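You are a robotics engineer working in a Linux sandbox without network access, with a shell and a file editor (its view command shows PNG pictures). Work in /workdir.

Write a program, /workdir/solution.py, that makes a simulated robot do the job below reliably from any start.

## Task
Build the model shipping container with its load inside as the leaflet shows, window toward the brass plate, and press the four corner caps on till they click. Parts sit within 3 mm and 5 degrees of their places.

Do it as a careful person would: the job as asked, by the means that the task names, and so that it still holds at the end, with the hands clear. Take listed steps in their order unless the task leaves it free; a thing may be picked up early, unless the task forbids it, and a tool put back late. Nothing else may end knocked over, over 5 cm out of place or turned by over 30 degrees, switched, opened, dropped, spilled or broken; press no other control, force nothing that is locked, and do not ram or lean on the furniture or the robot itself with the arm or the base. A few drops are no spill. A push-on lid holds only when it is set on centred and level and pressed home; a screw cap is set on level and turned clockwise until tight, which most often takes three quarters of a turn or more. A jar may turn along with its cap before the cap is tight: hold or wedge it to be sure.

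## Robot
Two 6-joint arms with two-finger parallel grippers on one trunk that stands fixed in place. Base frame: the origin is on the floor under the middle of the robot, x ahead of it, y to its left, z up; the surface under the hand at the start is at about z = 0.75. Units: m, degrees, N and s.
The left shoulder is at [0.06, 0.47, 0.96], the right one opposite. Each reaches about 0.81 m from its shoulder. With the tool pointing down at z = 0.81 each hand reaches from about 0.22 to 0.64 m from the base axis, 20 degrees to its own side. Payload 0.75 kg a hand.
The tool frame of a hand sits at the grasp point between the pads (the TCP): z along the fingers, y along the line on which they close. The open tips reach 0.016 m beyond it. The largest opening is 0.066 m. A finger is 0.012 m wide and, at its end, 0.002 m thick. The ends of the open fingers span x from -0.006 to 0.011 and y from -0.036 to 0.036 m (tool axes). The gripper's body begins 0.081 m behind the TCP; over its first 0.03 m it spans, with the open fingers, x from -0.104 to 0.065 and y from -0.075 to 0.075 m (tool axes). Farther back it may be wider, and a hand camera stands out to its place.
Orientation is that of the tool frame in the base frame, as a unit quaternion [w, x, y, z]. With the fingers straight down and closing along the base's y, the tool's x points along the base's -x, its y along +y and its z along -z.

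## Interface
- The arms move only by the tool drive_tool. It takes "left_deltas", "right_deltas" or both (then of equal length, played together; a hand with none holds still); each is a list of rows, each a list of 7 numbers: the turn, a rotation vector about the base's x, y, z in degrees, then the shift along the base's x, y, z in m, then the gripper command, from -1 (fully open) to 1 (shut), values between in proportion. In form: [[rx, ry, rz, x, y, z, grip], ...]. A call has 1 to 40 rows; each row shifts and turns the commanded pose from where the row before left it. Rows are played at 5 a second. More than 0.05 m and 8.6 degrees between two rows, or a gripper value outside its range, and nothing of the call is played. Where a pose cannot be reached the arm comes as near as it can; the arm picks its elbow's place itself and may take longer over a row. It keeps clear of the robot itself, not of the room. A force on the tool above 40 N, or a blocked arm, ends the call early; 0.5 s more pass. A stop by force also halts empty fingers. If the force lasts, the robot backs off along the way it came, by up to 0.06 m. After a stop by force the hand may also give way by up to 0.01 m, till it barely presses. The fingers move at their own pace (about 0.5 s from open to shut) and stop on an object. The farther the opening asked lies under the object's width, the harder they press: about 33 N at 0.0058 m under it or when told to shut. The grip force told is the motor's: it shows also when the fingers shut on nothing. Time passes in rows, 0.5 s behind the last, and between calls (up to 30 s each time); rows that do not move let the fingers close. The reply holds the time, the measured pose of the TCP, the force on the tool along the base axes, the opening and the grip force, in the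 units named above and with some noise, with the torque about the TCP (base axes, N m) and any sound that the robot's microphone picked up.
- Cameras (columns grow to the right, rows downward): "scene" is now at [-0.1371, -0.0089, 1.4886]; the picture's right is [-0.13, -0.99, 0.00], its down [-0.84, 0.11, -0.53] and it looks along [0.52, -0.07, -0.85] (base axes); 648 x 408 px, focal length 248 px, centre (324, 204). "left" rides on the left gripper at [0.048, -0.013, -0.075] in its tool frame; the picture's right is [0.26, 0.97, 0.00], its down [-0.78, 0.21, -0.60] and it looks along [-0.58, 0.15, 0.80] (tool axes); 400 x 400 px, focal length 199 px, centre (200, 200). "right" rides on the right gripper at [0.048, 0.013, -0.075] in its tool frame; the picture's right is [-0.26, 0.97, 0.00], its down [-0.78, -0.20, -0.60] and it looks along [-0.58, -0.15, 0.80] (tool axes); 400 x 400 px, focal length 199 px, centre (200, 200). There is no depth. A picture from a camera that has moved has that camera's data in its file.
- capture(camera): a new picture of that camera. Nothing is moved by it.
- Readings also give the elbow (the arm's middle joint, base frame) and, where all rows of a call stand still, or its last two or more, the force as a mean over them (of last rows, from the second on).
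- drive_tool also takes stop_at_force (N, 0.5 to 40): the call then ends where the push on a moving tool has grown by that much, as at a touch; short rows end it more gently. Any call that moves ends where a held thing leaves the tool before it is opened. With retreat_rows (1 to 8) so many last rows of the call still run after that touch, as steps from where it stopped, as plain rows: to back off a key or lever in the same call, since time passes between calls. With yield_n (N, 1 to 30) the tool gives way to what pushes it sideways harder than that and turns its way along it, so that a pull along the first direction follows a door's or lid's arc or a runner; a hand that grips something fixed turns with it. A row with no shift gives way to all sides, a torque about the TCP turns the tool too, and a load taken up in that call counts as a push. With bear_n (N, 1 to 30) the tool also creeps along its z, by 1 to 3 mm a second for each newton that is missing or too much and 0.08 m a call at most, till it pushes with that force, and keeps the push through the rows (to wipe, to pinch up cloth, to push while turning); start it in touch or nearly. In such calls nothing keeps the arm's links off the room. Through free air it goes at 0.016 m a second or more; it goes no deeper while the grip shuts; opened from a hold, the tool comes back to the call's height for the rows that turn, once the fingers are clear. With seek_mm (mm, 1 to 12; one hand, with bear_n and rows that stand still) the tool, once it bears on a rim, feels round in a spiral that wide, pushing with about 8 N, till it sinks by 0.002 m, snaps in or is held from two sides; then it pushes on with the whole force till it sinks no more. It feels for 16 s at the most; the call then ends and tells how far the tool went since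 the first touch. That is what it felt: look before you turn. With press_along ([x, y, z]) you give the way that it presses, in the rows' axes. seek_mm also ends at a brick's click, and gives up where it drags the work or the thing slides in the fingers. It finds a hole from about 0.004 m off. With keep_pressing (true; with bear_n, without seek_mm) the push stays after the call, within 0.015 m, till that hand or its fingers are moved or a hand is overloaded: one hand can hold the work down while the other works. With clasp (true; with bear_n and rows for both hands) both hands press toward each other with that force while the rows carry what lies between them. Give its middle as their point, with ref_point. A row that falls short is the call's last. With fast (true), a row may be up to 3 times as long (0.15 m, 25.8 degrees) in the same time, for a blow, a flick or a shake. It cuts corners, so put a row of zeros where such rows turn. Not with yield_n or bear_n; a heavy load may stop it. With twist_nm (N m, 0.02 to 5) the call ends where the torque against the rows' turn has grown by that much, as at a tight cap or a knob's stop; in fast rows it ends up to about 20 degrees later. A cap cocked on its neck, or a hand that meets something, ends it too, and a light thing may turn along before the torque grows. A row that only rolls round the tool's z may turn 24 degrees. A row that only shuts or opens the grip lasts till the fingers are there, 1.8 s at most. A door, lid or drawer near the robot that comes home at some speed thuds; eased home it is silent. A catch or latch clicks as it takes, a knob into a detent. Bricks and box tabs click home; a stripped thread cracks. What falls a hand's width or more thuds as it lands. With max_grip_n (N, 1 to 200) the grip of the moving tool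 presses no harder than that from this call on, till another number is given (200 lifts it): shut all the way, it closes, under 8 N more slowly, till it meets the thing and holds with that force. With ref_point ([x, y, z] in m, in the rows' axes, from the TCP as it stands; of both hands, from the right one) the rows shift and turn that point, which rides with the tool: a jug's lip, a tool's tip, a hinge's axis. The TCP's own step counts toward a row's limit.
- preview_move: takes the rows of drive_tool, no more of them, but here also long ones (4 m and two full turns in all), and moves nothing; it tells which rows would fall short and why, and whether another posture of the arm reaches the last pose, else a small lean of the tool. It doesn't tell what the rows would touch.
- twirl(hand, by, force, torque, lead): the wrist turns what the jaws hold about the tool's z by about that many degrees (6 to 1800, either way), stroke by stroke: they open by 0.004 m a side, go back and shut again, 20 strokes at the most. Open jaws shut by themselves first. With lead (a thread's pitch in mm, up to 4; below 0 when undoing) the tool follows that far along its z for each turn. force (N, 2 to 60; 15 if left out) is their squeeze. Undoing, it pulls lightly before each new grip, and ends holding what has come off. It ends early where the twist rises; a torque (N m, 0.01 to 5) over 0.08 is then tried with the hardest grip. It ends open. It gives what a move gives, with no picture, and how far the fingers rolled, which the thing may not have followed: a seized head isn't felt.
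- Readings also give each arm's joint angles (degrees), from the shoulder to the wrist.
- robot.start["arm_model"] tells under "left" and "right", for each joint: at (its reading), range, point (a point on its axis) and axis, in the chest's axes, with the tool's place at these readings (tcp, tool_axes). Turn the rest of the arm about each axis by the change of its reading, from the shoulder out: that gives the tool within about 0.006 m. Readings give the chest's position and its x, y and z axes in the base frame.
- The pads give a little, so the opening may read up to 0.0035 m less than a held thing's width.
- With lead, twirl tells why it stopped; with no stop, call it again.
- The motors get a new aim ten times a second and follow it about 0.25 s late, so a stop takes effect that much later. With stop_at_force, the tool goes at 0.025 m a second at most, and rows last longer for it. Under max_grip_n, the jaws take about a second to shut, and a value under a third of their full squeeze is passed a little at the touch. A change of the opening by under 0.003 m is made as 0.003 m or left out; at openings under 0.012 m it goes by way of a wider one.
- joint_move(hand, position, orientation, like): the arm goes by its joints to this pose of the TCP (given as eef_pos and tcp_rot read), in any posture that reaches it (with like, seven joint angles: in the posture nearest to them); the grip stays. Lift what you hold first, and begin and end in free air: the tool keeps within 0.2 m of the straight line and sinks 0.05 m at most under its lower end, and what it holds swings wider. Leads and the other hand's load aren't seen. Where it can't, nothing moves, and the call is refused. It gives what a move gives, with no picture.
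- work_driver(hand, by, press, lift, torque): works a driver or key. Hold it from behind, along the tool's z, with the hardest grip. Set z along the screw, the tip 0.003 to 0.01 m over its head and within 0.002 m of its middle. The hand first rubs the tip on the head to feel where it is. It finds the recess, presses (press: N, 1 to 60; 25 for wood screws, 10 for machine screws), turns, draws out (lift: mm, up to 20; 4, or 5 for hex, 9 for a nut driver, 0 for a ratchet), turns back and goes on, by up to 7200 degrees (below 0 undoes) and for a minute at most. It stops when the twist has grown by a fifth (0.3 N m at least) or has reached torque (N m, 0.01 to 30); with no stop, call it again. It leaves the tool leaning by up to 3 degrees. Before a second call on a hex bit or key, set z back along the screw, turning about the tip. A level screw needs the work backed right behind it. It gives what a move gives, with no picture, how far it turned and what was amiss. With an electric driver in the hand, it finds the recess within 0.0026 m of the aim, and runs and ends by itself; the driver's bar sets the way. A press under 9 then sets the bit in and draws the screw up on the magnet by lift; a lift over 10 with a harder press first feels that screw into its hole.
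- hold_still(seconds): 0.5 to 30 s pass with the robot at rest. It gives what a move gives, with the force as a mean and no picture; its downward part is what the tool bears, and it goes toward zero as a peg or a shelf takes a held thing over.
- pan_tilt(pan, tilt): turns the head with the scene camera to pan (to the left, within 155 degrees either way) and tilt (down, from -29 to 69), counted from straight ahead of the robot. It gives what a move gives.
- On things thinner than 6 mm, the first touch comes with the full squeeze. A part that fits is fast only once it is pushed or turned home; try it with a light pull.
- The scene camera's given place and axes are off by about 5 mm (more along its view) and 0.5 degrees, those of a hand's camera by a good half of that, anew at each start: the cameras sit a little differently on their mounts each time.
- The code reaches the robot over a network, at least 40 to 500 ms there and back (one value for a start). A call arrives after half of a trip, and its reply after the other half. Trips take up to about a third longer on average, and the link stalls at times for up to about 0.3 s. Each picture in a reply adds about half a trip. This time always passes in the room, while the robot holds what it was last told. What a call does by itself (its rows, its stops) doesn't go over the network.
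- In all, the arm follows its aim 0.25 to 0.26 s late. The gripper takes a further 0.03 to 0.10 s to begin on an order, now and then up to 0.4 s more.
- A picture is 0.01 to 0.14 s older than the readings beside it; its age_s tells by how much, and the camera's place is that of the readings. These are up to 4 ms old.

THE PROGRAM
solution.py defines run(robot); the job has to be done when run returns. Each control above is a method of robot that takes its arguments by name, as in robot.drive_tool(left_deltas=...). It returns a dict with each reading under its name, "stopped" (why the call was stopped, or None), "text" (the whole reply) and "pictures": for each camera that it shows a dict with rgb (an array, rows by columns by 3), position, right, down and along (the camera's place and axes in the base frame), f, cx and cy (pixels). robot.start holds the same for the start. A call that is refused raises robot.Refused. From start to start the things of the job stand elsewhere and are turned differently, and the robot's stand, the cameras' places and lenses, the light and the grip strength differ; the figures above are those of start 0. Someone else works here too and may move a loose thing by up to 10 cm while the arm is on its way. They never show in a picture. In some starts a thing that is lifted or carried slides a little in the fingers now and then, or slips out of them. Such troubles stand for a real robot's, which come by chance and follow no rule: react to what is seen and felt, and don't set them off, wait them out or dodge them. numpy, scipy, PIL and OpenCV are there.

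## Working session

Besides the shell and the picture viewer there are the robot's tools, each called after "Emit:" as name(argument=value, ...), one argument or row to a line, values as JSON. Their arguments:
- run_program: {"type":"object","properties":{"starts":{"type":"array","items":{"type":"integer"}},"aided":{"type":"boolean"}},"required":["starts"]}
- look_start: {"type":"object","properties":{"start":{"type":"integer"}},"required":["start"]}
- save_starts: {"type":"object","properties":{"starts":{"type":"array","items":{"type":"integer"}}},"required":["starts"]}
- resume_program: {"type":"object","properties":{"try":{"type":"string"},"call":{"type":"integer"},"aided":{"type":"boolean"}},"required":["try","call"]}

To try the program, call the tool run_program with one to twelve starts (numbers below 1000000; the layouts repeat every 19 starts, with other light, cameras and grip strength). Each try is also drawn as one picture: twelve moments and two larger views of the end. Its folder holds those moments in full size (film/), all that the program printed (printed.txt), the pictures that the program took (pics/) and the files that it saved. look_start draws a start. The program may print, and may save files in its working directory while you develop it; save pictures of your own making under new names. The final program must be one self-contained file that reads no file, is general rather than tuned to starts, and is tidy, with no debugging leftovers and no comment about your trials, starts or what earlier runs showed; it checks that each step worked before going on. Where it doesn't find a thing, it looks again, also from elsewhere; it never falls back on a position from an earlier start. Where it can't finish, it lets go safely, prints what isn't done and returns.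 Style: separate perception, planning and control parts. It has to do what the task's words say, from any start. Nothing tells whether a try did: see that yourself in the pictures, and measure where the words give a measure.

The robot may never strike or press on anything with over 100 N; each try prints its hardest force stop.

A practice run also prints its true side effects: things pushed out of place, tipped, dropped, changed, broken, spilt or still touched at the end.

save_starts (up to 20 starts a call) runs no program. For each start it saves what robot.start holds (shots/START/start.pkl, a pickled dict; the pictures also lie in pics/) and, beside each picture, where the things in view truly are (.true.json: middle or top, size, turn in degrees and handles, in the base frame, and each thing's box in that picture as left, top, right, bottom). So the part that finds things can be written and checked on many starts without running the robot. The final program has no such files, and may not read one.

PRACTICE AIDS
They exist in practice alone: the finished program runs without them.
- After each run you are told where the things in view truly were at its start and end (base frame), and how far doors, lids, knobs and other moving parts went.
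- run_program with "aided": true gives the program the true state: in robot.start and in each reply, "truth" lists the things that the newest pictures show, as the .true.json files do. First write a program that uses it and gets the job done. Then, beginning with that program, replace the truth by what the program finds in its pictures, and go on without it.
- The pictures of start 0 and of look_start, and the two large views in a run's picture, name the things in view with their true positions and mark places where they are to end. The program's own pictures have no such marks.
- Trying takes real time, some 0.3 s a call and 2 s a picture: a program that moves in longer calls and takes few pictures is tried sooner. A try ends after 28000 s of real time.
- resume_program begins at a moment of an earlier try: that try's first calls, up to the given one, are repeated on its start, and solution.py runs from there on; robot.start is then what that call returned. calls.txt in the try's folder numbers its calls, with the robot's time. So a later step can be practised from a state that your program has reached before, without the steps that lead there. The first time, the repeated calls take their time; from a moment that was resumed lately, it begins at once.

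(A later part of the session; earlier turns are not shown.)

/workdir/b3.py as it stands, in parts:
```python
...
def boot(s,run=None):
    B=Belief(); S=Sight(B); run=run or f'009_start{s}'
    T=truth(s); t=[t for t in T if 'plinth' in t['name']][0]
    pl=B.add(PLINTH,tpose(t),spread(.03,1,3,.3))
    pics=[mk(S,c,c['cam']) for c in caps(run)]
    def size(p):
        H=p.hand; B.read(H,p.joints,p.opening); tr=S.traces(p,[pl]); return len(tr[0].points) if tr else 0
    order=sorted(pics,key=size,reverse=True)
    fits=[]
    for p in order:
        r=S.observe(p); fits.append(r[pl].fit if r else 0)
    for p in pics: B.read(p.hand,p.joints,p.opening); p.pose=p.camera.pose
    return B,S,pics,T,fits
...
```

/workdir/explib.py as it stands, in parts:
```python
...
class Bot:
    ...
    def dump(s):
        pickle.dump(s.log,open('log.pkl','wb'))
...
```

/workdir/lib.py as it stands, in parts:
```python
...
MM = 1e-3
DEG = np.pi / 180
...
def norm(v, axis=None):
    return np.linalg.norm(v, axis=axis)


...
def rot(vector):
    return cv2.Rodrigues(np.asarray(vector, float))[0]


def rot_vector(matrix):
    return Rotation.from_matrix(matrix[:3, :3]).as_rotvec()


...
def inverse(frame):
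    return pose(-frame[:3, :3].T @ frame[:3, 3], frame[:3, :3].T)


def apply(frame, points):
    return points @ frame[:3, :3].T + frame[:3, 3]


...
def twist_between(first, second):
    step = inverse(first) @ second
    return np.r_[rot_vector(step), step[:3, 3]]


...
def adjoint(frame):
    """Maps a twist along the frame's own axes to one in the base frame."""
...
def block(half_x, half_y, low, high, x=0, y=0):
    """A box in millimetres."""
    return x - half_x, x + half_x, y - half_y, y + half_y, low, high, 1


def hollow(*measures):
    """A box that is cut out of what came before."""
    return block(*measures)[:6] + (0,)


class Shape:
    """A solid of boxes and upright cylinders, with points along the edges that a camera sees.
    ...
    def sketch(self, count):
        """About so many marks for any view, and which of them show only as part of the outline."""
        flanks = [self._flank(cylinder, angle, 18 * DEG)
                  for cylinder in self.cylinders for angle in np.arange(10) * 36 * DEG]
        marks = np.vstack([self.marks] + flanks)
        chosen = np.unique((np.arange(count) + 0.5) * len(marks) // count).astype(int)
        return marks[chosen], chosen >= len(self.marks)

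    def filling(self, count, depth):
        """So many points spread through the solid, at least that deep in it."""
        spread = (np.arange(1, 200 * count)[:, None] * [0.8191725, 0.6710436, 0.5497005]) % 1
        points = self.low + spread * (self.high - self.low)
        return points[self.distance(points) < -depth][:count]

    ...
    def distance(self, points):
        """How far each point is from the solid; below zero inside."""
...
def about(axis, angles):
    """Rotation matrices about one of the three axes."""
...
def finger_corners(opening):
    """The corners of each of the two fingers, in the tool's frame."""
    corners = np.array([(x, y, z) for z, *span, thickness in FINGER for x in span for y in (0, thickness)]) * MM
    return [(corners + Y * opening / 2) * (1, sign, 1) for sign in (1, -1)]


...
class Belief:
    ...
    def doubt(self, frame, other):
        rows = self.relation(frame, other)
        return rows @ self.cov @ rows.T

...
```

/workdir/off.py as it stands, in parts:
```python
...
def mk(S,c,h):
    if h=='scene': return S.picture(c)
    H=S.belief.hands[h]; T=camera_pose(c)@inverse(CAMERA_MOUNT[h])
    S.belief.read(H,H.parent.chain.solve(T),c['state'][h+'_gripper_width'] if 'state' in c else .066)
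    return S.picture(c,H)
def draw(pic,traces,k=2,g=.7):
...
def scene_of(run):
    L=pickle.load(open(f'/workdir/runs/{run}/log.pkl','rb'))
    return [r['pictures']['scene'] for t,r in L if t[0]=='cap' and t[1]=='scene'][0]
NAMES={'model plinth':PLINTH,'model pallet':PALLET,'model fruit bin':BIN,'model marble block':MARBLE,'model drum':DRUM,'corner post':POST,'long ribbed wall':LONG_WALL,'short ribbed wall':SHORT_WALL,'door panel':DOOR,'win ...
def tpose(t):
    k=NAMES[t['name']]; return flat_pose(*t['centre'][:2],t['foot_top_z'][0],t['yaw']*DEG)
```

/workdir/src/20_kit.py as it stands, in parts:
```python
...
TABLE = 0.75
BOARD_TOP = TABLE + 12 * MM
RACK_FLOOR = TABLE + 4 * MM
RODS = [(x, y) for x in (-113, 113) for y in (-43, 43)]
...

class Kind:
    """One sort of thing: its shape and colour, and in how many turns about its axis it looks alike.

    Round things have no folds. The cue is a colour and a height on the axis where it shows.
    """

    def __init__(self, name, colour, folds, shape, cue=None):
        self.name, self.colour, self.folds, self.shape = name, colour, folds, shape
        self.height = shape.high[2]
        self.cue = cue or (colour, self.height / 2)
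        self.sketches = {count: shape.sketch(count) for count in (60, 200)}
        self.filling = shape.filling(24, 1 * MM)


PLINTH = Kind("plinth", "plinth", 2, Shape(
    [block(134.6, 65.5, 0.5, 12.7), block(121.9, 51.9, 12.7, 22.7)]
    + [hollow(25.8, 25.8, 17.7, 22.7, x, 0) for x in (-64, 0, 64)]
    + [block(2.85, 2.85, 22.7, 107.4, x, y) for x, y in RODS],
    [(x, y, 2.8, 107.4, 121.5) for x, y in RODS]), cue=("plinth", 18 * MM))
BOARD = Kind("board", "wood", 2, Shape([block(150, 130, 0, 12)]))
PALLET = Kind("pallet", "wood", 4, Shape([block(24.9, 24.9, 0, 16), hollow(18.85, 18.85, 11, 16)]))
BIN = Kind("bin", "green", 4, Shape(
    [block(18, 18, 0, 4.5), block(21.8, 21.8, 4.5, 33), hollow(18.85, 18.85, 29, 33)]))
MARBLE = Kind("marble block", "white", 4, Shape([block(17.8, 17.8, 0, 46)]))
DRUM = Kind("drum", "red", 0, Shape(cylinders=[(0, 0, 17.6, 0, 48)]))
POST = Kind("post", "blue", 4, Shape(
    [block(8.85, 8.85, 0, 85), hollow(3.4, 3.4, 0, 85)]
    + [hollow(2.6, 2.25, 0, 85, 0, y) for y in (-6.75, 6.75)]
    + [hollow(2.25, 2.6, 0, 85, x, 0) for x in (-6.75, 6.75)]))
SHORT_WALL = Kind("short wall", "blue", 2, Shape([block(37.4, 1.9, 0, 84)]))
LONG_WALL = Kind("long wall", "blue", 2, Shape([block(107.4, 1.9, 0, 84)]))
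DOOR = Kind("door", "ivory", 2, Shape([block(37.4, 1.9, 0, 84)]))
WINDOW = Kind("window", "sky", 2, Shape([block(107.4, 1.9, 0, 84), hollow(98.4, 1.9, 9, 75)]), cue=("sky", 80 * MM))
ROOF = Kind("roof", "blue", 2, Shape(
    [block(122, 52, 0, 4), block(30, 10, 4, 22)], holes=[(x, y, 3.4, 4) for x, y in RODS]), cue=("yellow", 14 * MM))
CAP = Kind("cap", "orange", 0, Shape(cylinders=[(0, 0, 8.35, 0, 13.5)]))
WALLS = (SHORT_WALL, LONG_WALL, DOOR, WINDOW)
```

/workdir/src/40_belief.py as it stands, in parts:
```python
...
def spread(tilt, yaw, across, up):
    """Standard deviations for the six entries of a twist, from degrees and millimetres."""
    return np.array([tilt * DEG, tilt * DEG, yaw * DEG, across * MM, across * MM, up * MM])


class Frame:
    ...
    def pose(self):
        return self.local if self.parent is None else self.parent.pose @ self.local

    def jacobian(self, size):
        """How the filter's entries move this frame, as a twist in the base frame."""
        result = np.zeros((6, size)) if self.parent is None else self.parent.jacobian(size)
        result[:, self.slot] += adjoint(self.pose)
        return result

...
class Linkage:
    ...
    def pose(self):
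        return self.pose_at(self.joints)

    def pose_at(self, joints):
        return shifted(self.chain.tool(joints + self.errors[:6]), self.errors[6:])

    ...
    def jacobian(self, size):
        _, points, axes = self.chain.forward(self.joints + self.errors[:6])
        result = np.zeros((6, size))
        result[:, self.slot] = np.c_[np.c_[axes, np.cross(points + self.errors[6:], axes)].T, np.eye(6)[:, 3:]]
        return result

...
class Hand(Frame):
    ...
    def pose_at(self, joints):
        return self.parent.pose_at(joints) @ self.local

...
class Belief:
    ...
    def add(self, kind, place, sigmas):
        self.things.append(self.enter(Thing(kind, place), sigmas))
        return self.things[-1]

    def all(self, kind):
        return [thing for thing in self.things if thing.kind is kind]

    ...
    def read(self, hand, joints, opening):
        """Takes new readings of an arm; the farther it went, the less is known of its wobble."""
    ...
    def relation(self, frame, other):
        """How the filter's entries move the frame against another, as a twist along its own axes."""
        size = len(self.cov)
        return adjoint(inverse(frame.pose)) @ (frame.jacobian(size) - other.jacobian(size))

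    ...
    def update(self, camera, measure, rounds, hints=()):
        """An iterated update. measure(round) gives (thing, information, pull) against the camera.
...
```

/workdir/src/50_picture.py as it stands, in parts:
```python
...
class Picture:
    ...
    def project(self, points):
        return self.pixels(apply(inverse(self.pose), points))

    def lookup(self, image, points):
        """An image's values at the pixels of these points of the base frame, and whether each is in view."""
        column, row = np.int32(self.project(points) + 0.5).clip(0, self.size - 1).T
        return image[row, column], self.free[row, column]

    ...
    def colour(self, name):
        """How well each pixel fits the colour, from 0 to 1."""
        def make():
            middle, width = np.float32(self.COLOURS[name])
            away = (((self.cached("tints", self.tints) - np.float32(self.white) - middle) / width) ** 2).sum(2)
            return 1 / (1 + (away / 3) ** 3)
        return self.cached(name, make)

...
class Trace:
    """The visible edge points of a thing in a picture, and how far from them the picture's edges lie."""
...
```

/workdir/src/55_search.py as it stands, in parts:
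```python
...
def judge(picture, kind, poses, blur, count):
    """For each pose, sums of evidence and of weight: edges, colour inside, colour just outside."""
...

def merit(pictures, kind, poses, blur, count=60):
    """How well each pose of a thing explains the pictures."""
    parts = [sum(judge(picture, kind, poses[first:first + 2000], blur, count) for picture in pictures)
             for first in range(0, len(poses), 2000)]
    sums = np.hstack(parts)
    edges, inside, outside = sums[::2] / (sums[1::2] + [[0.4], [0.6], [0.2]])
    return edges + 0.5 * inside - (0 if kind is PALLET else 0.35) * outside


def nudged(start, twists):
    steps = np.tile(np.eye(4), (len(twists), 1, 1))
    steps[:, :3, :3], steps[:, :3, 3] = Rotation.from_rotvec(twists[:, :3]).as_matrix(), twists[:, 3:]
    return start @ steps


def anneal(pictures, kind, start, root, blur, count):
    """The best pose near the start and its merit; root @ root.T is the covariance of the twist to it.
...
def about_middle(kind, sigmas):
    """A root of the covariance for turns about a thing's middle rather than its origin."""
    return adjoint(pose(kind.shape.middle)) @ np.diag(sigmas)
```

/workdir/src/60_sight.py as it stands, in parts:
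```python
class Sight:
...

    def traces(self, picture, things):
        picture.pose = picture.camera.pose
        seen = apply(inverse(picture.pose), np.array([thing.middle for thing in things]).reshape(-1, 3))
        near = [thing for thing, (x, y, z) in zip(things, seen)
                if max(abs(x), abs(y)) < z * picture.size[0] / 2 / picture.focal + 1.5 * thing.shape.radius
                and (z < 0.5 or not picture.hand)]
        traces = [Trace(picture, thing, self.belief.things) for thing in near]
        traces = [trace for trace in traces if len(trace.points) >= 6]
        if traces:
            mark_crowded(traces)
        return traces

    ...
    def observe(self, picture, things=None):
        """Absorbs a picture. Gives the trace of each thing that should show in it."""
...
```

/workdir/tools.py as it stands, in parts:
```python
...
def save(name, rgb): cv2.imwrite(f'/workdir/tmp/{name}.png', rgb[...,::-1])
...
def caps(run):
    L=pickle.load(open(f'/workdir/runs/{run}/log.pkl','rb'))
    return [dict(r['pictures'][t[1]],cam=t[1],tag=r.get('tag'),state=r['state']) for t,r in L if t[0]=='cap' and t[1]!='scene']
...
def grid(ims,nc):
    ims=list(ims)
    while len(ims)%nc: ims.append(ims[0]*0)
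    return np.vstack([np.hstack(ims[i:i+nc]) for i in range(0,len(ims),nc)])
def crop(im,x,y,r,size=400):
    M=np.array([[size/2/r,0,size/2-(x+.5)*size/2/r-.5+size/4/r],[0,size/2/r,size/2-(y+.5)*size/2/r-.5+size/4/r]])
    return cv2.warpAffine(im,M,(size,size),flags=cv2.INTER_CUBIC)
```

View /workdir/tmp/a.png

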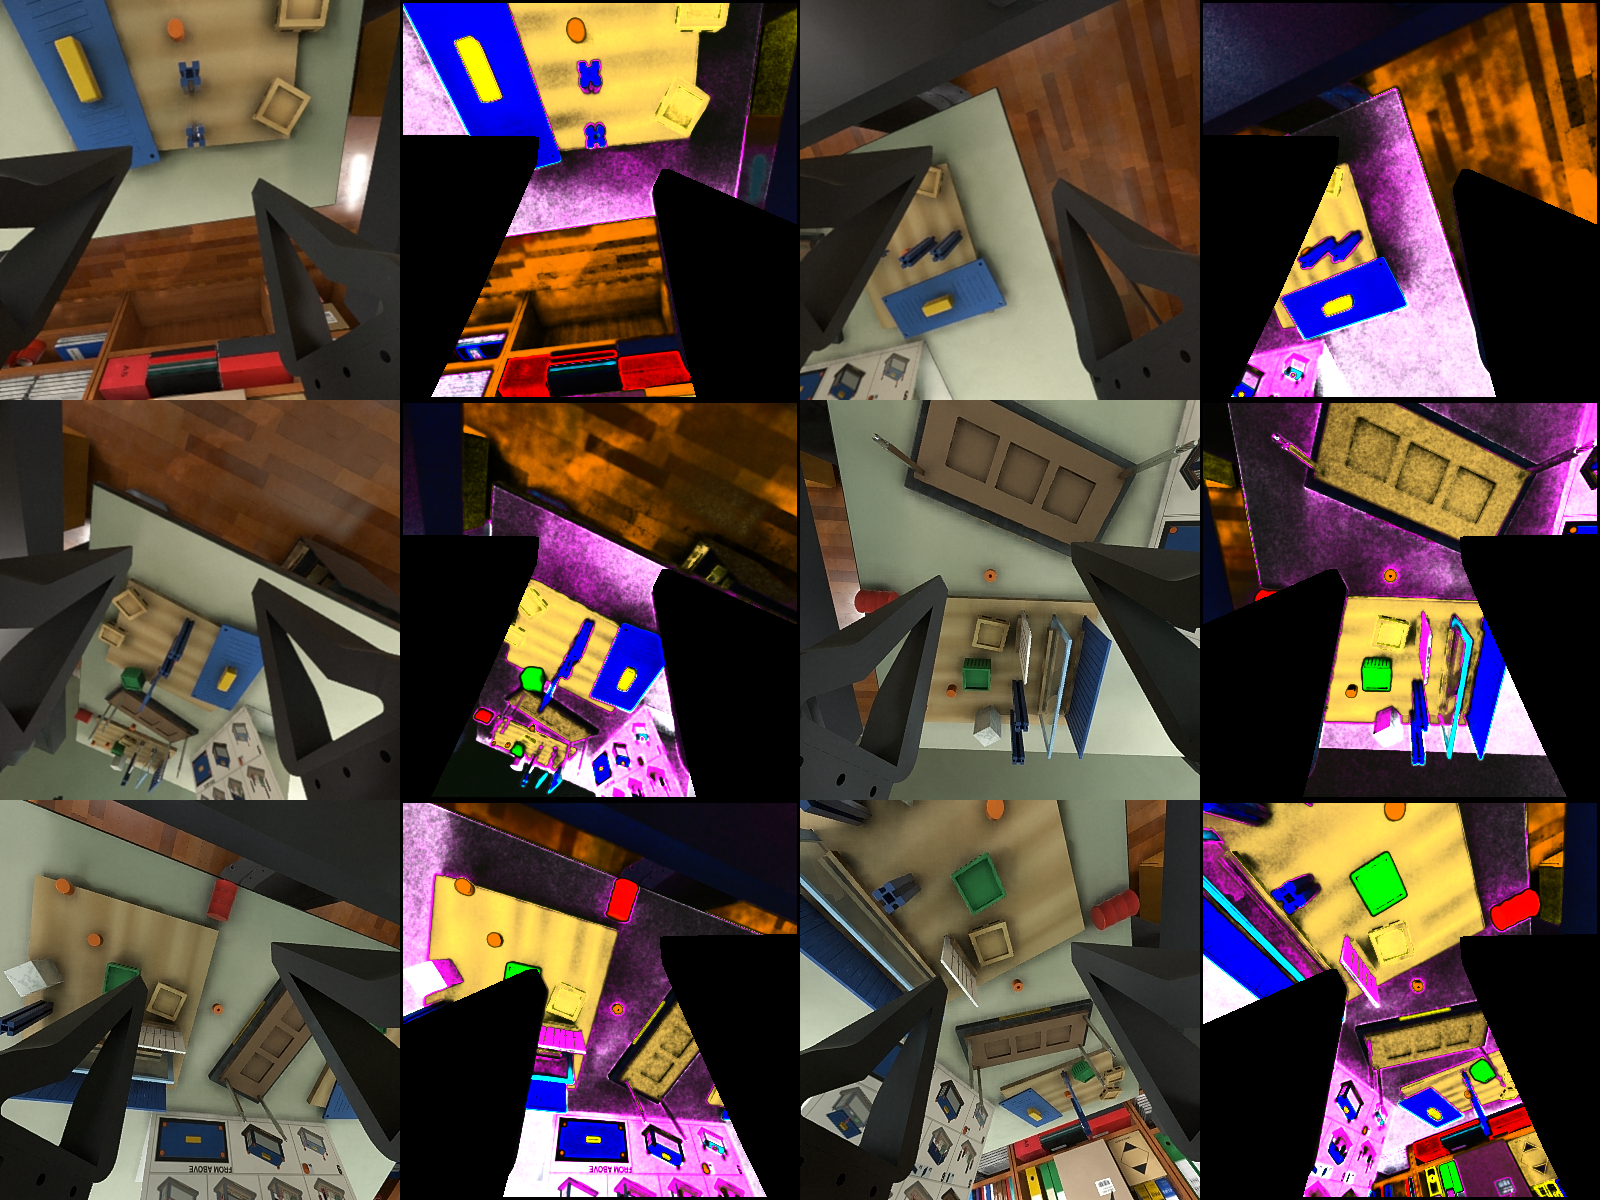

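```bash
cd /workdir && cat > c4.py <<'E'
from off import *
C=caps('009_start5')
save('a',grid([crop(gam(C[16]['rgb'],.8),190,175,20),crop(gam(C[19]['rgb'],.8),218,185,20),crop(gam(C[17]['rgb'],.8),217,209,20),crop(gam(C[17]['rgb'],.8),95,140,20),crop(gam(C[17]['rgb'],.8),63,87,20),crop(gam(C[19]['rgb'],.8),315,110,50)],3))
E
python c4.py
```

```text
(no output)
```

View /workdir/tmp/a.png

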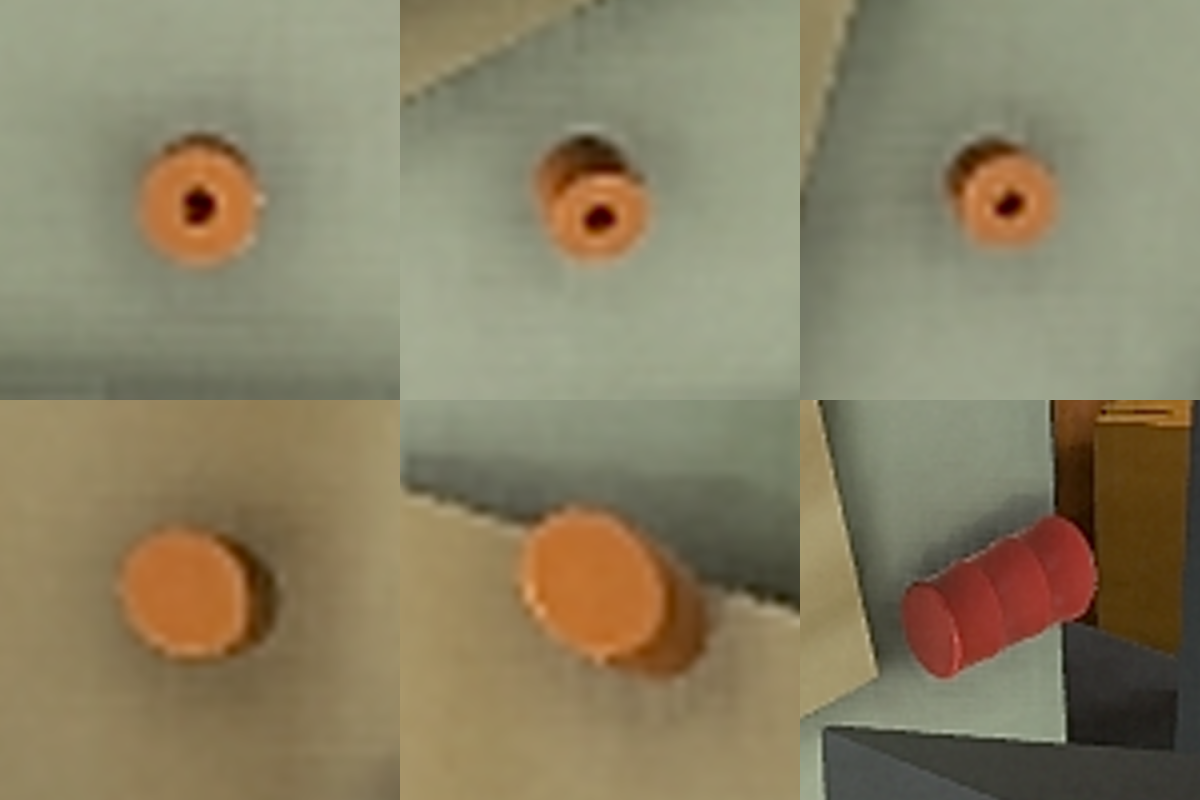

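```bash
cd /workdir
python - <<'E'
p='src/20_kit.py'; s=open(p).read()
a=s.index('class Kind:'); b=s.index('PLINTH = ')
s=s[:a]+'''class Kind:
    """One sort of thing: its shape and colour, and in how many turns about its axis it looks alike.

    Round things have no folds. The cue is a colour and a height on the axis where it shows. The
    stances are the ways in which it can rest, given by how many degrees it is tipped over.
    """

    def __init__(self, name, count, colour, folds, shape, cue=None, tipped=()):
        self.name, self.count, self.colour, self.folds, self.shape = name, count, colour, folds, shape
        self.height = shape.high[2]
        self.cue = cue or (colour, self.height / 2)
        self.sketches = {count: shape.sketch(count) for count in (60, 200)}
        self.filling = shape.filling(24, 1 * MM)
        self.stances = [self.resting(rot(Y * angle * DEG)) for angle in (0, *tipped)]

    def resting(self, matrix):
        """The pose with that rotation in which the thing rests on the origin, its middle above it."""
        middle, lowest = matrix @ self.shape.middle, (self.shape.marks[:, 0] @ matrix[2]).min()
        return pose((-middle[0], -middle[1], -lowest if matrix[2, 2] < 1 else 0), matrix)


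PLINTH = Kind("plinth", 1, "plinth", 2, Shape(
    [block(134.6, 65.5, 0.5, 12.7), block(121.9, 51.9, 12.7, 22.7)]
    + [hollow(25.8, 25.8, 17.7, 22.7, x, 0) for x in (-64, 0, 64)]
    + [block(2.85, 2.85, 22.7, 107.4, x, y) for x, y in RODS],
    [(x, y, 2.8, 107.4, 121.5) for x, y in RODS]), cue=("plinth", 18 * MM))
BOARD = Kind("board", 2, "wood", 2, Shape([block(150, 130, 0, 12)]))
PALLET = Kind("pallet", 3, "wood", 4, Shape([block(24.9, 24.9, 0, 16), hollow(18.85, 18.85, 11, 16)]))
BIN = Kind("bin", 2, "green", 4, Shape(
    [block(18, 18, 0, 4.5), block(21.8, 21.8, 4.5, 33), hollow(18.85, 18.85, 29, 33)]), tipped=(90, 180))
MARBLE = Kind("marble block", 1, "white", 4, Shape([block(17.8, 17.8, 0, 46)]), tipped=(90,))
DRUM = Kind("drum", 1, "red", 0, Shape(cylinders=[(0, 0, 17.6, 0, 48)]), tipped=(90,))
POST = Kind("post", 4, "blue", 4, Shape(
    [block(8.85, 8.85, 0, 85), hollow(3.4, 3.4, 0, 85)]
    + [hollow(2.6, 2.25, 0, 85, 0, y) for y in (-6.75, 6.75)]
    + [hollow(2.25, 2.6, 0, 85, x, 0) for x in (-6.75, 6.75)]), tipped=(90,))
SHORT_WALL = Kind("short wall", 1, "blue", 2, Shape([block(37.4, 1.9, 0, 84)]))
LONG_WALL = Kind("long wall", 1, "blue", 2, Shape([block(107.4, 1.9, 0, 84)]))
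DOOR = Kind("door", 1, "ivory", 2, Shape([block(37.4, 1.9, 0, 84)]))
WINDOW = Kind("window", 1, "sky", 2, Shape([block(107.4, 1.9, 0, 84), hollow(98.4, 1.9, 9, 75)]), cue=("sky", 80 * MM))
ROOF = Kind("roof", 1, "blue", 2, Shape(
    [block(122, 52, 0, 4), block(30, 10, 4, 22)], holes=[(x, y, 3.4, 4) for x, y in RODS]), cue=("yellow", 14 * MM))
CAP = Kind("cap", 4, "orange", 0, Shape(cylinders=[(0, 0, 8.35, 0, 13.5)]), tipped=(90,))
WALLS = (SHORT_WALL, LONG_WALL, DOOR, WINDOW)
PARTS = (ROOF, LONG_WALL, WINDOW, SHORT_WALL, BIN, DRUM, POST, DOOR, MARBLE, CAP, PALLET)
'''
open(p,'w').write(s)

p='src/40_belief.py'; s=open(p).read()
s=s.replace('''        return adjoint(inverse(frame.pose)) @ (frame.jacobian(size) - other.jacobian(size))''','''        return adjoint(inverse(frame.pose)) @ (frame.jacobian(size) - (other.jacobian(size) if other else 0))''')
s=s.replace('''    def all(self, kind):''','''    def remove(self, thing):
        self.things.remove(thing)
        self.members.remove(thing)
        self.cov = np.delete(np.delete(self.cov, thing.slot, 0), thing.slot, 1)
        for member in self.members:
            if member.slot.start > thing.slot.start:
                member.slot = slice(member.slot.start - 6, member.slot.stop - 6)

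    def all(self, kind):''')
s+='''
    def pin(self, thing, place, sigmas, against=None):
        """Takes it as measured that the thing is at that place, with these errors along its own axes."""
        information = np.diag(sigmas ** -2.0)
        self.update(against, lambda step: [(thing, information, information @ twist_between(thing.pose, place))], 1)
'''
open(p,'w').write(s)

p='src/55_search.py'; s=open(p).read()
a=s.index('def merit('); b=s.index('def nudged(')
s=s[:a]+'''def merit(pictures, kind, poses, blur, count=60):
    """How well each pose of a thing explains the pictures."""
    sums, middles = np.zeros((6, len(poses))), poses[:, :3] @ np.r_[kind.shape.middle, 1]
    for picture in pictures:
        shown = np.flatnonzero(picture.covers(middles, kind.shape.radius))
        for first in range(0, len(shown), 1500):
            chosen = shown[first:first + 1500]
            sums[:, chosen] += judge(picture, kind, poses[chosen], blur, count)
    edges, inside, outside = sums[::2] / (sums[1::2] + [[0.4], [0.6], [0.2]])
    return edges + 0.5 * inside - (0 if kind is PALLET else 0.35) * outside


'''+s[b:]
open(p,'w').write(s)

p='src/50_picture.py'; s=open(p).read()
s=s.replace('''    def lookup(self, image, points):''','''    def covers(self, middles, radius):
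        """Whether balls of that radius reach into the picture, near enough to be made out."""
        seen = apply(inverse(self.pose), middles)
        inside = (np.abs(seen[:, :2]) < seen[:, 2:] * self.size / 2 / self.focal + radius).all(1)
        return inside & (norm(seen, 1) < (0.45 + radius if self.hand else 2))

    def lookup(self, image, points):''')
open(p,'w').write(s)

p='src/60_sight.py'; s=open(p).read()
a=s.index('        seen = apply(inverse(picture.pose), np.array([thing.middle'); b=s.index('        traces = [Trace(picture')
s=s[:a]+'''        near = [thing for thing in things if picture.covers(thing.middle[None], thing.shape.radius)[0]]
'''+s[b:]
open(p,'w').write(s)
E
cat > src/65_find.py <<'E'


# ======================================================================================
# Perception: finding the things
# ======================================================================================

def flat_poses(spots, yaws):
    """Level poses at each of the spots with each of the yaws."""
    poses = np.tile(np.eye(4), (len(spots), len(yaws), 1, 1))
    poses[:, :, :3, :3], poses[:, :, :3, 3] = about(2, np.asarray(yaws, float)), np.asarray(spots)[:, None]
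    return poses.reshape(-1, 4, 4)


def ground(belief, points):
    """The height of the table or board under each point."""
    heights = np.full(len(points), TABLE)
    for board in belief.all(BOARD):
        heights[(np.abs(apply(inverse(board.pose), points)[:, :2]) < BOARD.shape.high[:2]).all(1)] = BOARD_TOP
    return heights


def overlap(kind, place, other):
    """Which share of a thing at that place would lie inside the other thing."""
    return np.mean(other.shape.distance(apply(inverse(other.pose) @ place, kind.filling)) < 1.5 * MM)


class Finder:
    """Searches whole pictures for things that are not yet known."""

    AREA = np.mgrid[0.2:0.72:0.005, -0.66:0.62:0.005, TABLE:TABLE + 1].reshape(3, -1).T

    def __init__(self, sight):
        self.sight, self.belief = sight, sight.belief

    def votes(self, pictures, colour, points, radius):
        """How much the pictures show that colour at each point, where no known thing explains it."""
        total, weights = np.zeros(len(points)), np.full(len(points), 0.3)
        for picture in pictures:
            shown = np.flatnonzero(picture.covers(points, 0))
            values, seen = picture.lookup(picture.colour(colour), points[shown])
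            claimed = np.zeros_like(picture.free)
            for thing in self.belief.things:
                if thing.kind in PARTS and picture.covers(thing.middle[None], radius)[0]:
                    outline = cv2.convexHull(np.int32(picture.project(apply(thing.pose, thing.shape.corners))))
                    cv2.fillConvexPoly(claimed, outline.clip(-9000, 9000), 1)
            weight = seen * (1 - picture.lookup(claimed, points[shown])[0])
            weight = weight / norm(points[shown] - picture.pose[:3, 3], 1)
            total[shown] += weight * values
            weights[shown] += weight
        return total / weights

    def guesses(self, pictures, kind, area, count):
        """The likeliest resting poses within the area, well apart from each other."""
        spots, poses, radius = np.c_[area[:, :2], ground(self.belief, area)], [], kind.shape.radius
        if kind in WALLS:
            spots[:, 2] = RACK_FLOOR
        if kind is BOARD:
            spots[:, 2] = TABLE
        for stance in kind.stances:
            cue = apply(stance, Z * kind.cue[1])
            votes = self.votes(pictures, kind.cue[0], spots + cue, radius)
            period = np.pi if stance[2, 2] ** 2 < 0.5 else 2 * np.pi / kind.folds if kind.folds else 1e-3
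            yaws = np.linspace(0, period, int(period * min(radius, 0.12) / (7 * MM)) + 1, endpoint=False)
            poses.append(flat_poses(spots[votes > min(0.45, 0.7 * votes.max())], yaws) @ stance)
        poses = np.vstack(poses)
        merits, middles, found = merit(pictures, kind, poses, 2.5), poses[:, :3] @ np.r_[kind.shape.middle, 1], []
        while len(found) < count and len(poses) and merits.max() > 0.2:
            best = merits.argmax()
            clash = any(overlap(kind, poses[best], other) > 0.3 for other in self.belief.things)
            found += [] if clash else [poses[best]]
            merits[norm(middles - middles[best], 1) < (8 * MM if clash else min(0.6 * radius, 20 * MM))] = 0
        return found

    def best_pictures(self, pictures, kind, place, count):
        points = apply(place, kind.sketches[60][0][:, 0])
        worth = [picture.covers(points, 0) @ picture.lookup(picture.free, points)[1].astype(float)
                 / norm(place[:3, 3] - picture.pose[:3, 3]) for picture in pictures]
        return [pictures[index] for index in np.argsort(worth)[::-1][:count] if worth[index] > 0]

    def find(self, pictures, kind, wanted, area=AREA):
        """Adds up to so many things of that kind to the belief, and gives them."""
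        for picture in pictures:
            self.sight.place(picture)
        level = kind in (BOARD, PLINTH)
        root = about_middle(kind, spread(0, 2, 6, 0) if level else spread(2 if kind in WALLS else 10, 5, 4, 3))
        tries, found = [], []
        for guess in self.guesses(pictures, kind, area, wanted + 3):
            chosen = self.best_pictures(pictures, kind, guess, 8 if level else 4)
            if chosen:
                tries.append(anneal(chosen, kind, guess, root, 4, 50))
        for place, value in sorted(tries, key=lambda item: -item[1]):
            if len(found) < wanted and all(overlap(kind, place, other) < 0.3 for other in self.belief.things):
                thing = self.belief.add(kind, place, spread(0.03, 1, 3, 0.3) if level else spread(2, 2, 1.5, 1.5))
                fit = self.sight.refine(thing, self.best_pictures(pictures, kind, place, 6))
                self.log.append((kind.name, round(value, 2), round(fit, 2), thing.middle))
                if fit > self.sight.GOOD:
                    found.append(thing)
                else:
                    self.belief.remove(thing)
        return found
E
python - <<'E'
p='/workdir/src/60_sight.py'; s=open(p).read()
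s=s.replace('''    def traces(self, picture, things):''','''    def place(self, picture):
        """Brings the pose of an earlier picture up to date with what is known of the arm."""
        hand = picture.hand
        picture.pose = hand.parent.pose_at(picture.joints) @ hand.camera.local if hand else picture.camera.pose

    def refine(self, thing, pictures):
        """Fits one thing to these pictures. Gives the share of its visible edges that they show."""
        traces = [self.observe(picture, [thing]).get(thing) for picture in pictures]
        fits, sizes = np.array([(0, 3)] + [(trace.fit, len(trace.points)) for trace in traces if trace]).T
        return fits @ sizes / sizes.sum()

    def traces(self, picture, things):''')
open(p,'w').write(s)
E
./build.sh; cat > c5.py <<'E'
from b3 import *
for s in map(int,sys.argv[1:]):
    B,S,pics,T,fits=boot(s); sc=mk(S,scene_of(f'009_start{s}'),'scene'); S.observe(sc); F=Finder(S); F.log=[]; P=pics+[sc]; tm={}
    A=F.AREA; t0=time.time()
    for side in (1,-1): F.find(P,BOARD,1,A[(np.abs(A[:,0]-.47)<.12)&(np.abs(A[:,1]*side-.3)<.22)][::3])
    tm['board']=time.time()-t0
    for k in PARTS:
        t0=time.time(); F.find(P,k,k.count); tm[k.name]=time.time()-t0
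    print('START',s,'time %.1f'%sum(tm.values()),{k[:6]:round(v,1) for k,v in tm.items()})
    out=[]
    for n,v,f,m in F.log:
        c=[t for t in T if NAMES[t['name']].name==n]; d=min([norm(np.array(t['centre'])-m) for t in c],default=-.001)
        out.append('%s %.2f/%.2f%s'%(n[:5],v,f,' d%.0f'%(d*1000) if d>.002 else ''))
    print('   ',' | '.join(out))
    print('    missing',[(k.name,k.count-len(B.all(k))) for k in PARTS+(BOARD,) if len(B.all(k))<k.count])
    ims=[]
    for i in (6,7,9,15,16,17,19): ims.append(draw(pics[i],S.observe(pics[i]).values(),1))
    save('m%d'%(s%5),grid(ims,4))
E
python c5.py 0 1 2
```

```text
START 0 time 12.6 {'board': 3.1, 'roof': 0.6, 'long w': 1.3, 'window': 0.5, 'short ': 0.6, 'bin': 0.7, 'drum': 0.5, 'post': 0.8, 'door': 1.4, 'marble': 1.2, 'cap': 0.7, 'pallet': 1.3}
    board 0.70/0.70 | board 0.80/0.65 | roof 0.99/0.96 | long  0.97/0.74 d3 | windo 0.71/0.48 d48 | short 1.00/0.85 | bin 0.96/0.84 | bin 0.93/0.89 d3 | drum 1.09/0.92 | post 0.74/0.87 | post 0.66/0.78 | post 0.64/0.73 | post 0.61/0.79 | door 0.74/0.76 | marbl 0.98/0.90 | cap 1.08/0.93 | cap 1.04/0.90 | cap 0.96/0.68 | cap 0.95/0.90 | palle 1.04/0.93 | palle 0.96/0.88 | palle 0.95/0.91
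    missing []
START 1 time 12.3 {'board': 3.0, 'roof': 0.5, 'long w': 1.1, 'window': 0.5, 'short ': 0.5, 'bin': 0.7, 'drum': 0.4, 'post': 0.9, 'door': 1.2, 'marble': 1.3, 'cap': 0.8, 'pallet': 1.5}
    board 0.73/0.73 | board 0.64/0.69 | roof 0.76/0.75 | long  0.96/0.78 d4 | windo 0.66/0.48 d57 | short 0.99/0.89 | bin 0.96/0.72 | bin 0.91/0.93 | drum 1.08/0.90 | post 0.68/0.78 d2 | post 0.66/0.87 | post 0.65/0.77 | post 0.60/0.73 | door 0.72/0.79 | marbl 0.91/0.86 | cap 1.05/0.93 | cap 1.05/0.91 | cap 0.98/0.92 | cap 0.97/0.87 | palle 1.04/0.88 | palle 0.97/0.95 | palle 0.92/0.91
    missing []
START 2 time 14.0 {'board': 3.5, 'roof': 0.5, 'long w': 1.9, 'window': 0.7, 'short ': 0.5, 'bin': 0.7, 'drum': 0.4, 'post': 0.8, 'door': 1.3, 'marble': 1.4, 'cap': 0.8, 'pallet': 1.5}
    board 0.70/0.62 | board 0.73/0.69 | roof 0.83/0.95 | long  0.90/0.80 d8 | windo 0.37/0.42 d43 | windo 0.30/0.38 d104 | windo 0.27/0.30 d72 | short 0.96/0.92 d6 | bin 0.93/0.84 d6 | bin 0.87/0.80 d7 | drum 1.07/0.92 d4 | post 0.69/0.85 d6 | post 0.68/0.85 d6 | post 0.65/0.90 d6 | post 0.65/0.79 d7 | door 0.90/0.92 d6 | marbl 1.00/0.94 d6 | cap 1.04/0.90 | cap 0.99/0.95 | cap 0.98/0.91 | cap 0.86/0.83 | palle 1.05/0.92 d5 | palle 0.94/0.92 d4 | palle 0.75/0.86 d6
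    missing [('window', 1)]
```

```bash
cd /workdir && cat > c6.py <<'E'
from b3 import *
s=2
B,S,pics,T,fits=boot(s)
print(B.things[0].middle, [t['centre'] for t in T if 'plinth' in t['name']],[(H.parent.errors[:6]/DEG,H.parent.errors[6:]*1000,twist_between(CAMERA_MOUNT[h],H.camera.local)*[57,57,57,1e3,1e3,1e3]) for h,H in B.hands.items()])
print(np.sqrt(np.diag(B.doubt(B.things[0],None)))*[57,57,57,1e3,1e3,1e3])
for t in T:
    if NAMES[t['name']] in WALLS: B.add(NAMES[t['name']],tpose(t),spread(1,1,3,1))
ims=[]
for i in (15,16,17,18,19,14):
    r=S.observe(pics[i]); print({k.kind.name:round(v.fit,2) for k,v in r.items()}); ims.append(draw(pics[i],r.values(),2)[:,:])
save('a',up(grid(ims,3),.75))
for th in B.things: print(th.kind.name,th.middle*1000,rot_vector(th.pose)/DEG)
print([(t['name'],t['centre'],t['yaw'],t['tilt']) for t in T if NAMES[t['name']] in WALLS])
E
python c6.py; grep -n "plinth" runs/009_start2/printed.txt | head
```

```text
[0.5  0.02 0.81] [[0.5, 0.018, 0.811]] [(array([-1.19, -0.34, -0.15,  1.49,  2.54,  1.32]), array([ 0.27, -0.55,  0.13]), array([-0.14, -0.07, -0.15,  1.31, -0.99, -4.27])), (array([ 1.17,  0.26, -0.46, -1.14, -1.17,  1.59]), array([-0.2 ,  0.16,  0.35]), array([ 0.34, -0.11,  0.1 , -6.89,  0.45,  3.04]))]
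[0.03 0.03 0.12 0.97 0.98 0.3 ]
{'plinth': np.float32(0.91), 'window': np.float32(0.73), 'long wall': np.float32(0.95), 'door': np.float32(1.0)}
{'long wall': np.float32(1.0), 'door': np.float32(0.82), 'window': np.float32(0.68)}
{'plinth': np.float32(0.89), 'long wall': np.float32(0.61), 'door': np.float32(0.76), 'window': np.float32(0.7)}
{'window': np.float32(0.37), 'plinth': np.float32(0.87), 'long wall': np.float32(0.96), 'door': np.float32(0.67)}
{'plinth': np.float32(0.8), 'long wall': np.float32(0.64), 'door': np.float32(0.78), 'window': np.float32(0.63)}
{'plinth': np.float32(0.85), 'door': np.float32(0.51), 'window': np.float32(0.74), 'short wall': np.float32(0.54)}
plinth [498.99  21.22 810.9 ] [-0.01 -0.07 22.3 ]
long wall [ 612.26 -245.    795.21] [  1.66  -1.49 -89.5 ]
short wall [449.79 259.77 796.44] [  0.34  -0.48 -83.56]
door [ 510.23 -171.13  796.08] [  0.9   -0.36 -89.21]
window [ 560.19 -245.54  795.97] [ -0.08   0.39 -89.38]
[('long ribbed wall', [0.608, -0.25, 0.796], -90.0, 0), ('short ribbed wall', [0.449, 0.256, 0.796], -83.0, 0), ('door panel', [0.508, -0.175, 0.796], -90.0, 0), ('window panel', [0.558, -0.25, 0.796], -90.0, 0)]
```

View /workdir/tmp/a.png

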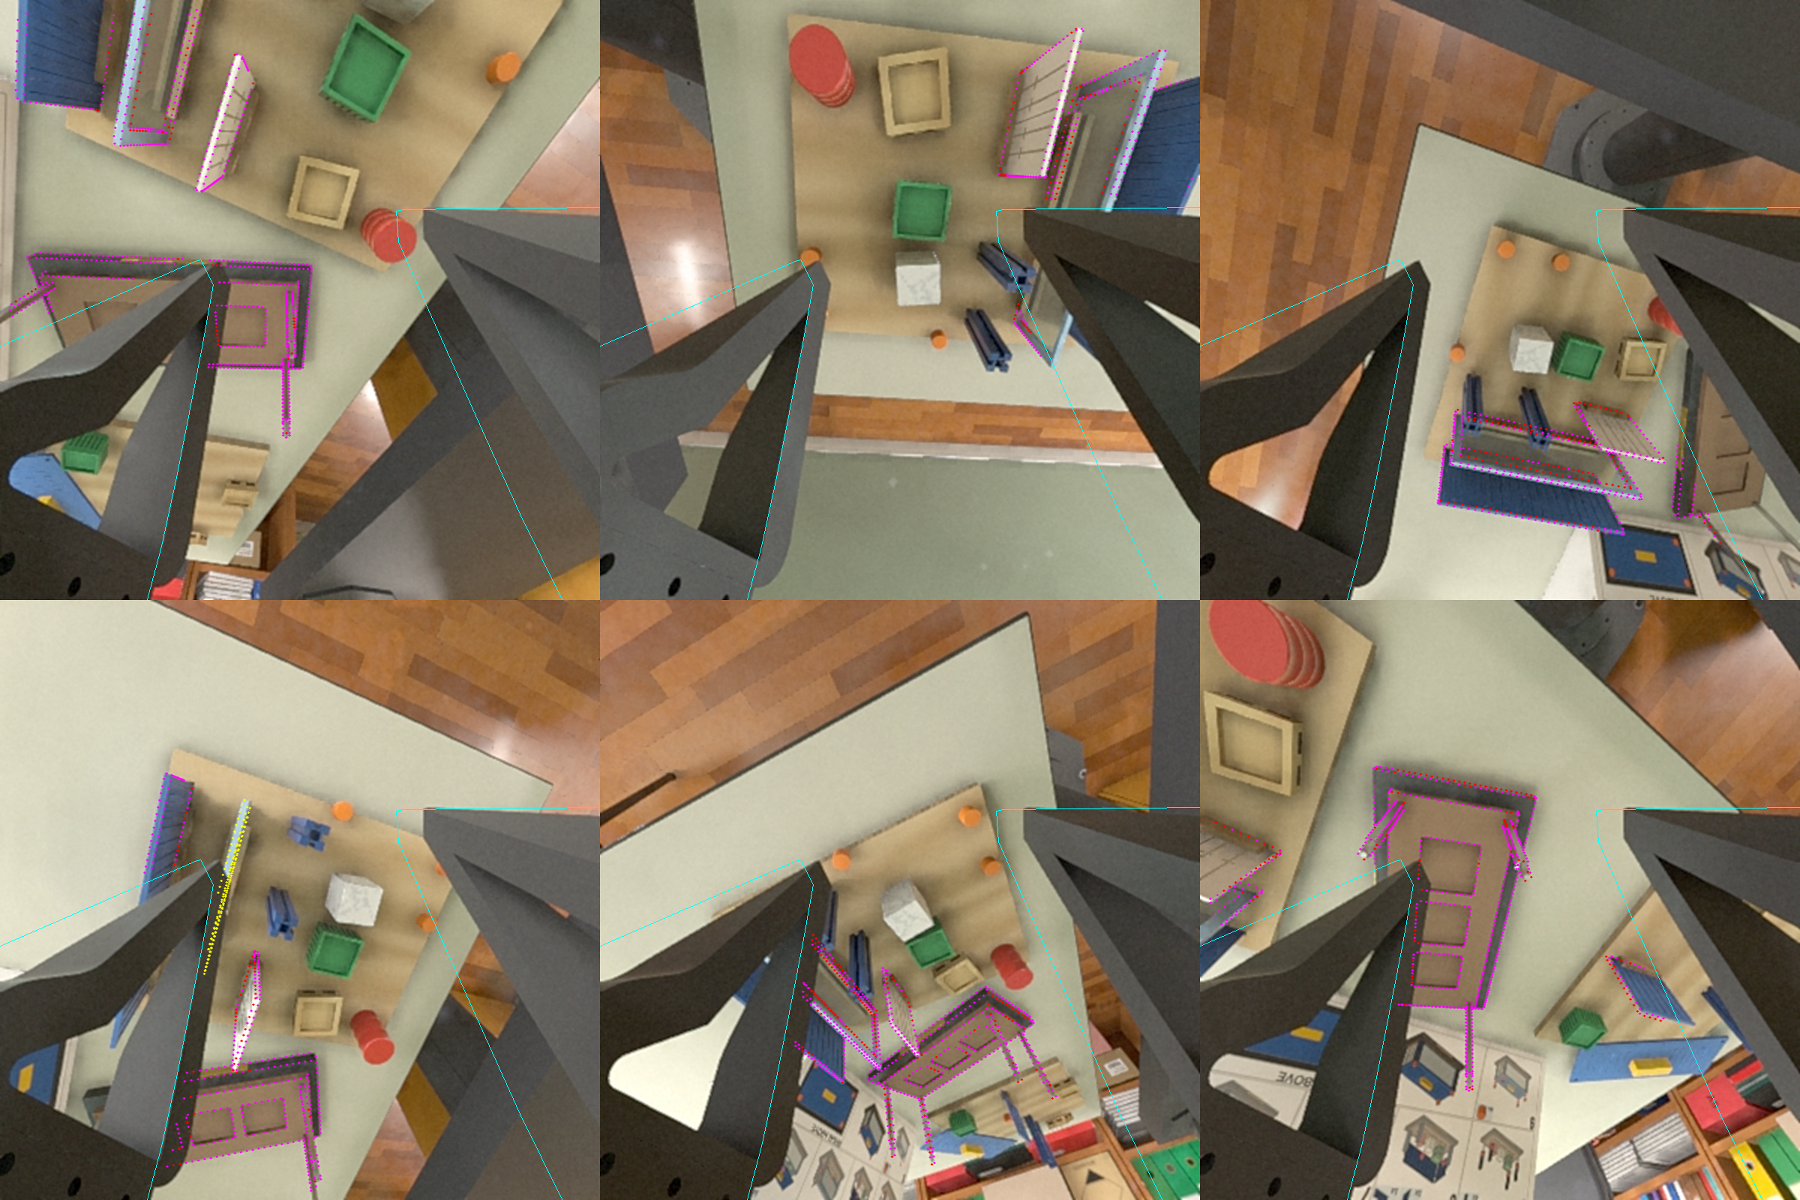

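```bash
cd /workdir && cat > c7.py <<'E'
from b3 import *
D=[]
for s in range(12):
    B,S,pics,T,fits=boot(s)
    F=Finder(S); F.log=[]
    for t in T:
        if 'plinth' not in t['name'] and t['tilt']==0 and NAMES[t['name']] not in WALLS: B.add(NAMES[t['name']],tpose(t),spread(.1,1,1,.1))
    for p in pics: S.observe(p)
    for h,H in B.hands.items():
        P=[p for p in pics if p.hand is H]
        med=np.median([p.rgb for p in P],0).astype(np.uint8); mx=np.percentile([p.rgb for p in P],85,axis=0).astype(np.uint8)
        D.append(dict(s=s,h=h,mount=H.camera.local,f=P[0].focal,c=P[0].centre,med=med,mx=mx,op=np.mean([p.opening for p in P]),cov=B.cov[H.camera.slot,H.camera.slot],rgbs=[p.rgb for p in P]))
        print(s,h,twist_between(CAMERA_MOUNT[h],H.camera.local)*[57,57,57,1e3,1e3,1e3],np.sqrt(np.diag(D[-1]['cov']))*[57,57,57,1e3,1e3,1e3],H.parent.errors[6:]*1000,round(D[-1]['op']*1000,2),round(P[0].focal))
pickle.dump(D,open('tmp/fing.pkl','wb'))
ims=[]
for d in D[:6]:
    im=up(gam(d['mx'],.6),2)
    for cs in finger_corners(d['op']):
        seen=apply(inverse(d['mount']),cs); px=d['f']*seen[:,:2]/seen[:,2:].clip(.002)+d['c']
        cv2.polylines(im,[cv2.convexHull(np.int32(((px+.5)*2).clip(-9000,9000)))],True,(0,255,255),1)
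    ims.append(im[160:560])
save('a',grid(ims,2))
E
python c7.py
```

```text
0 left [ 0.45  0.15  0.08  1.66 -0.38  1.71] [0.04 0.2  0.28 0.37 0.38 0.74] [-0.26  0.25  0.4 ] 66.0 199
0 right [ 0.2   0.29  0.21  1.73  1.3  -2.15] [0.04 0.21 0.28 0.35 0.36 0.69] [-0.45 -0.15  0.29] 66.0 199
1 left [ 0.21 -0.02  0.08 -1.43  3.25 -0.64] [0.04 0.2  0.28 0.34 0.36 0.71] [-0.49 -0.5   0.22] 66.1 199
1 right [-0.49 -0.13  0.01 -3.35  2.56 -2.7 ] [0.04 0.21 0.27 0.34 0.35 0.69] [-0.5   0.28  0.47] 66.1 199
2 left [-0.04 -0.01 -0.08  1.11  0.45 -5.34] [0.04 0.21 0.27 0.37 0.39 0.8 ] [ 0.91 -0.66  0.27] 66.1 199
2 right [ 0.31 -0.09  0.11 -6.89  0.19  3.44] [0.04 0.2  0.27 0.35 0.38 0.75] [-1.14 -0.47  0.49] 66.1 199
3 left [ 0.08  0.03  0.    0.73  1.09 -5.92] [0.04 0.21 0.28 0.37 0.4  0.81] [ 0.03 -2.3   0.75] 65.9 199
3 right [-0.22  0.04  0.02  1.32  1.1   3.1 ] [0.04 0.21 0.27 0.33 0.33 0.62] [-2.02 -0.11  0.59] 65.9 199
4 left [-0.11  0.13  0.04  0.88  2.37 -3.89] [0.04 0.21 0.27 0.37 0.37 0.72] [1.49 0.23 0.8 ] 65.9 199
4 right [ 0.   -0.15 -0.06 -2.4  -3.25  2.62] [0.04 0.21 0.27 0.35 0.34 0.66] [1.2  1.27 0.79] 65.9 199
5 left [ 0.3  -0.31 -0.27  3.43 -0.67 -3.94] [0.04 0.2  0.28 0.38 0.41 0.86] [ 0.82 -0.3   0.07] 65.9 199
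5 right [ 0.23 -0.24 -0.1  -2.68 -0.69  0.5 ] [0.03 0.2  0.28 0.34 0.33 0.67] [-1.41 -1.42  0.05] 65.9 199
6 left [ 0.16 -0.09 -0.03 -1.13 -2.45 -0.51] [0.04 0.21 0.28 0.37 0.41 0.85] [0.32 0.64 0.29] 66.0 199
6 right [ 0.02 -0.11 -0.04 -0.42 -0.91 -2.  ] [0.03 0.21 0.27 0.35 0.35 0.68] [ 1.31 -0.31  0.24] 66.0 199
7 left [ 0.03  0.05  0.08 -0.5  -0.65  0.26] [0.04 0.21 0.28 0.36 0.37 0.74] [0.78 0.9  0.44] 66.0 199
7 right [-0.14 -0.03 -0.04 -0.67 -0.72  2.27] [0.04 0.21 0.27 0.35 0.35 0.7 ] [ 0.35 -1.43 -0.07] 66.0 199
8 left [ 0.09  0.15 -0.08  0.03 -1.37  1.2 ] [0.04 0.21 0.28 0.35 0.35 0.7 ] [-0.35 -0.66  0.48] 65.9 199
8 right [ 0.07  0.11 -0.03  0.42  1.37 -2.96] [0.04 0.21 0.27 0.35 0.35 0.68] [-0.28  0.91  0.39] 65.9 199
9 left [-0.17 -0.04 -0.02 -3.13  3.4  -3.51] [0.04 0.21 0.27 0.37 0.4  0.81] [ 1.39 -0.62  0.24] 66.1 199
9 right [-0.01  0.07 -0.07 -0.02  1.61 -1.28] [0.04 0.21 0.27 0.35 0.34 0.64] [-1.05  0.24  0.89] 66.1 199
10 left [-0.34 -0.04  0.03  0.44  3.11 -2.62] [0.04 0.21 0.27 0.34 0.36 0.69] [-1.4  -0.42  0.92] 65.9 199
10 right [-0.11  0.18  0.09  2.06  0.04 -3.33] [0.04 0.21 0.27 0.38 0.38 0.72] [-0.16  1.55  0.95] 65.9 199
11 left [ 0.46 -0.1  -0.05 -0.48  3.02 -2.57] [0.04 0.2  0.28 0.37 0.39 0.77] [-2.11  0.32  0.18] 66.0 199
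11 right [-0.12 -0.05  0.07 -1.26  0.35  0.96] [0.04 0.21 0.27 0.34 0.35 0.67] [0.57 1.13 0.36] 66.0 199
```

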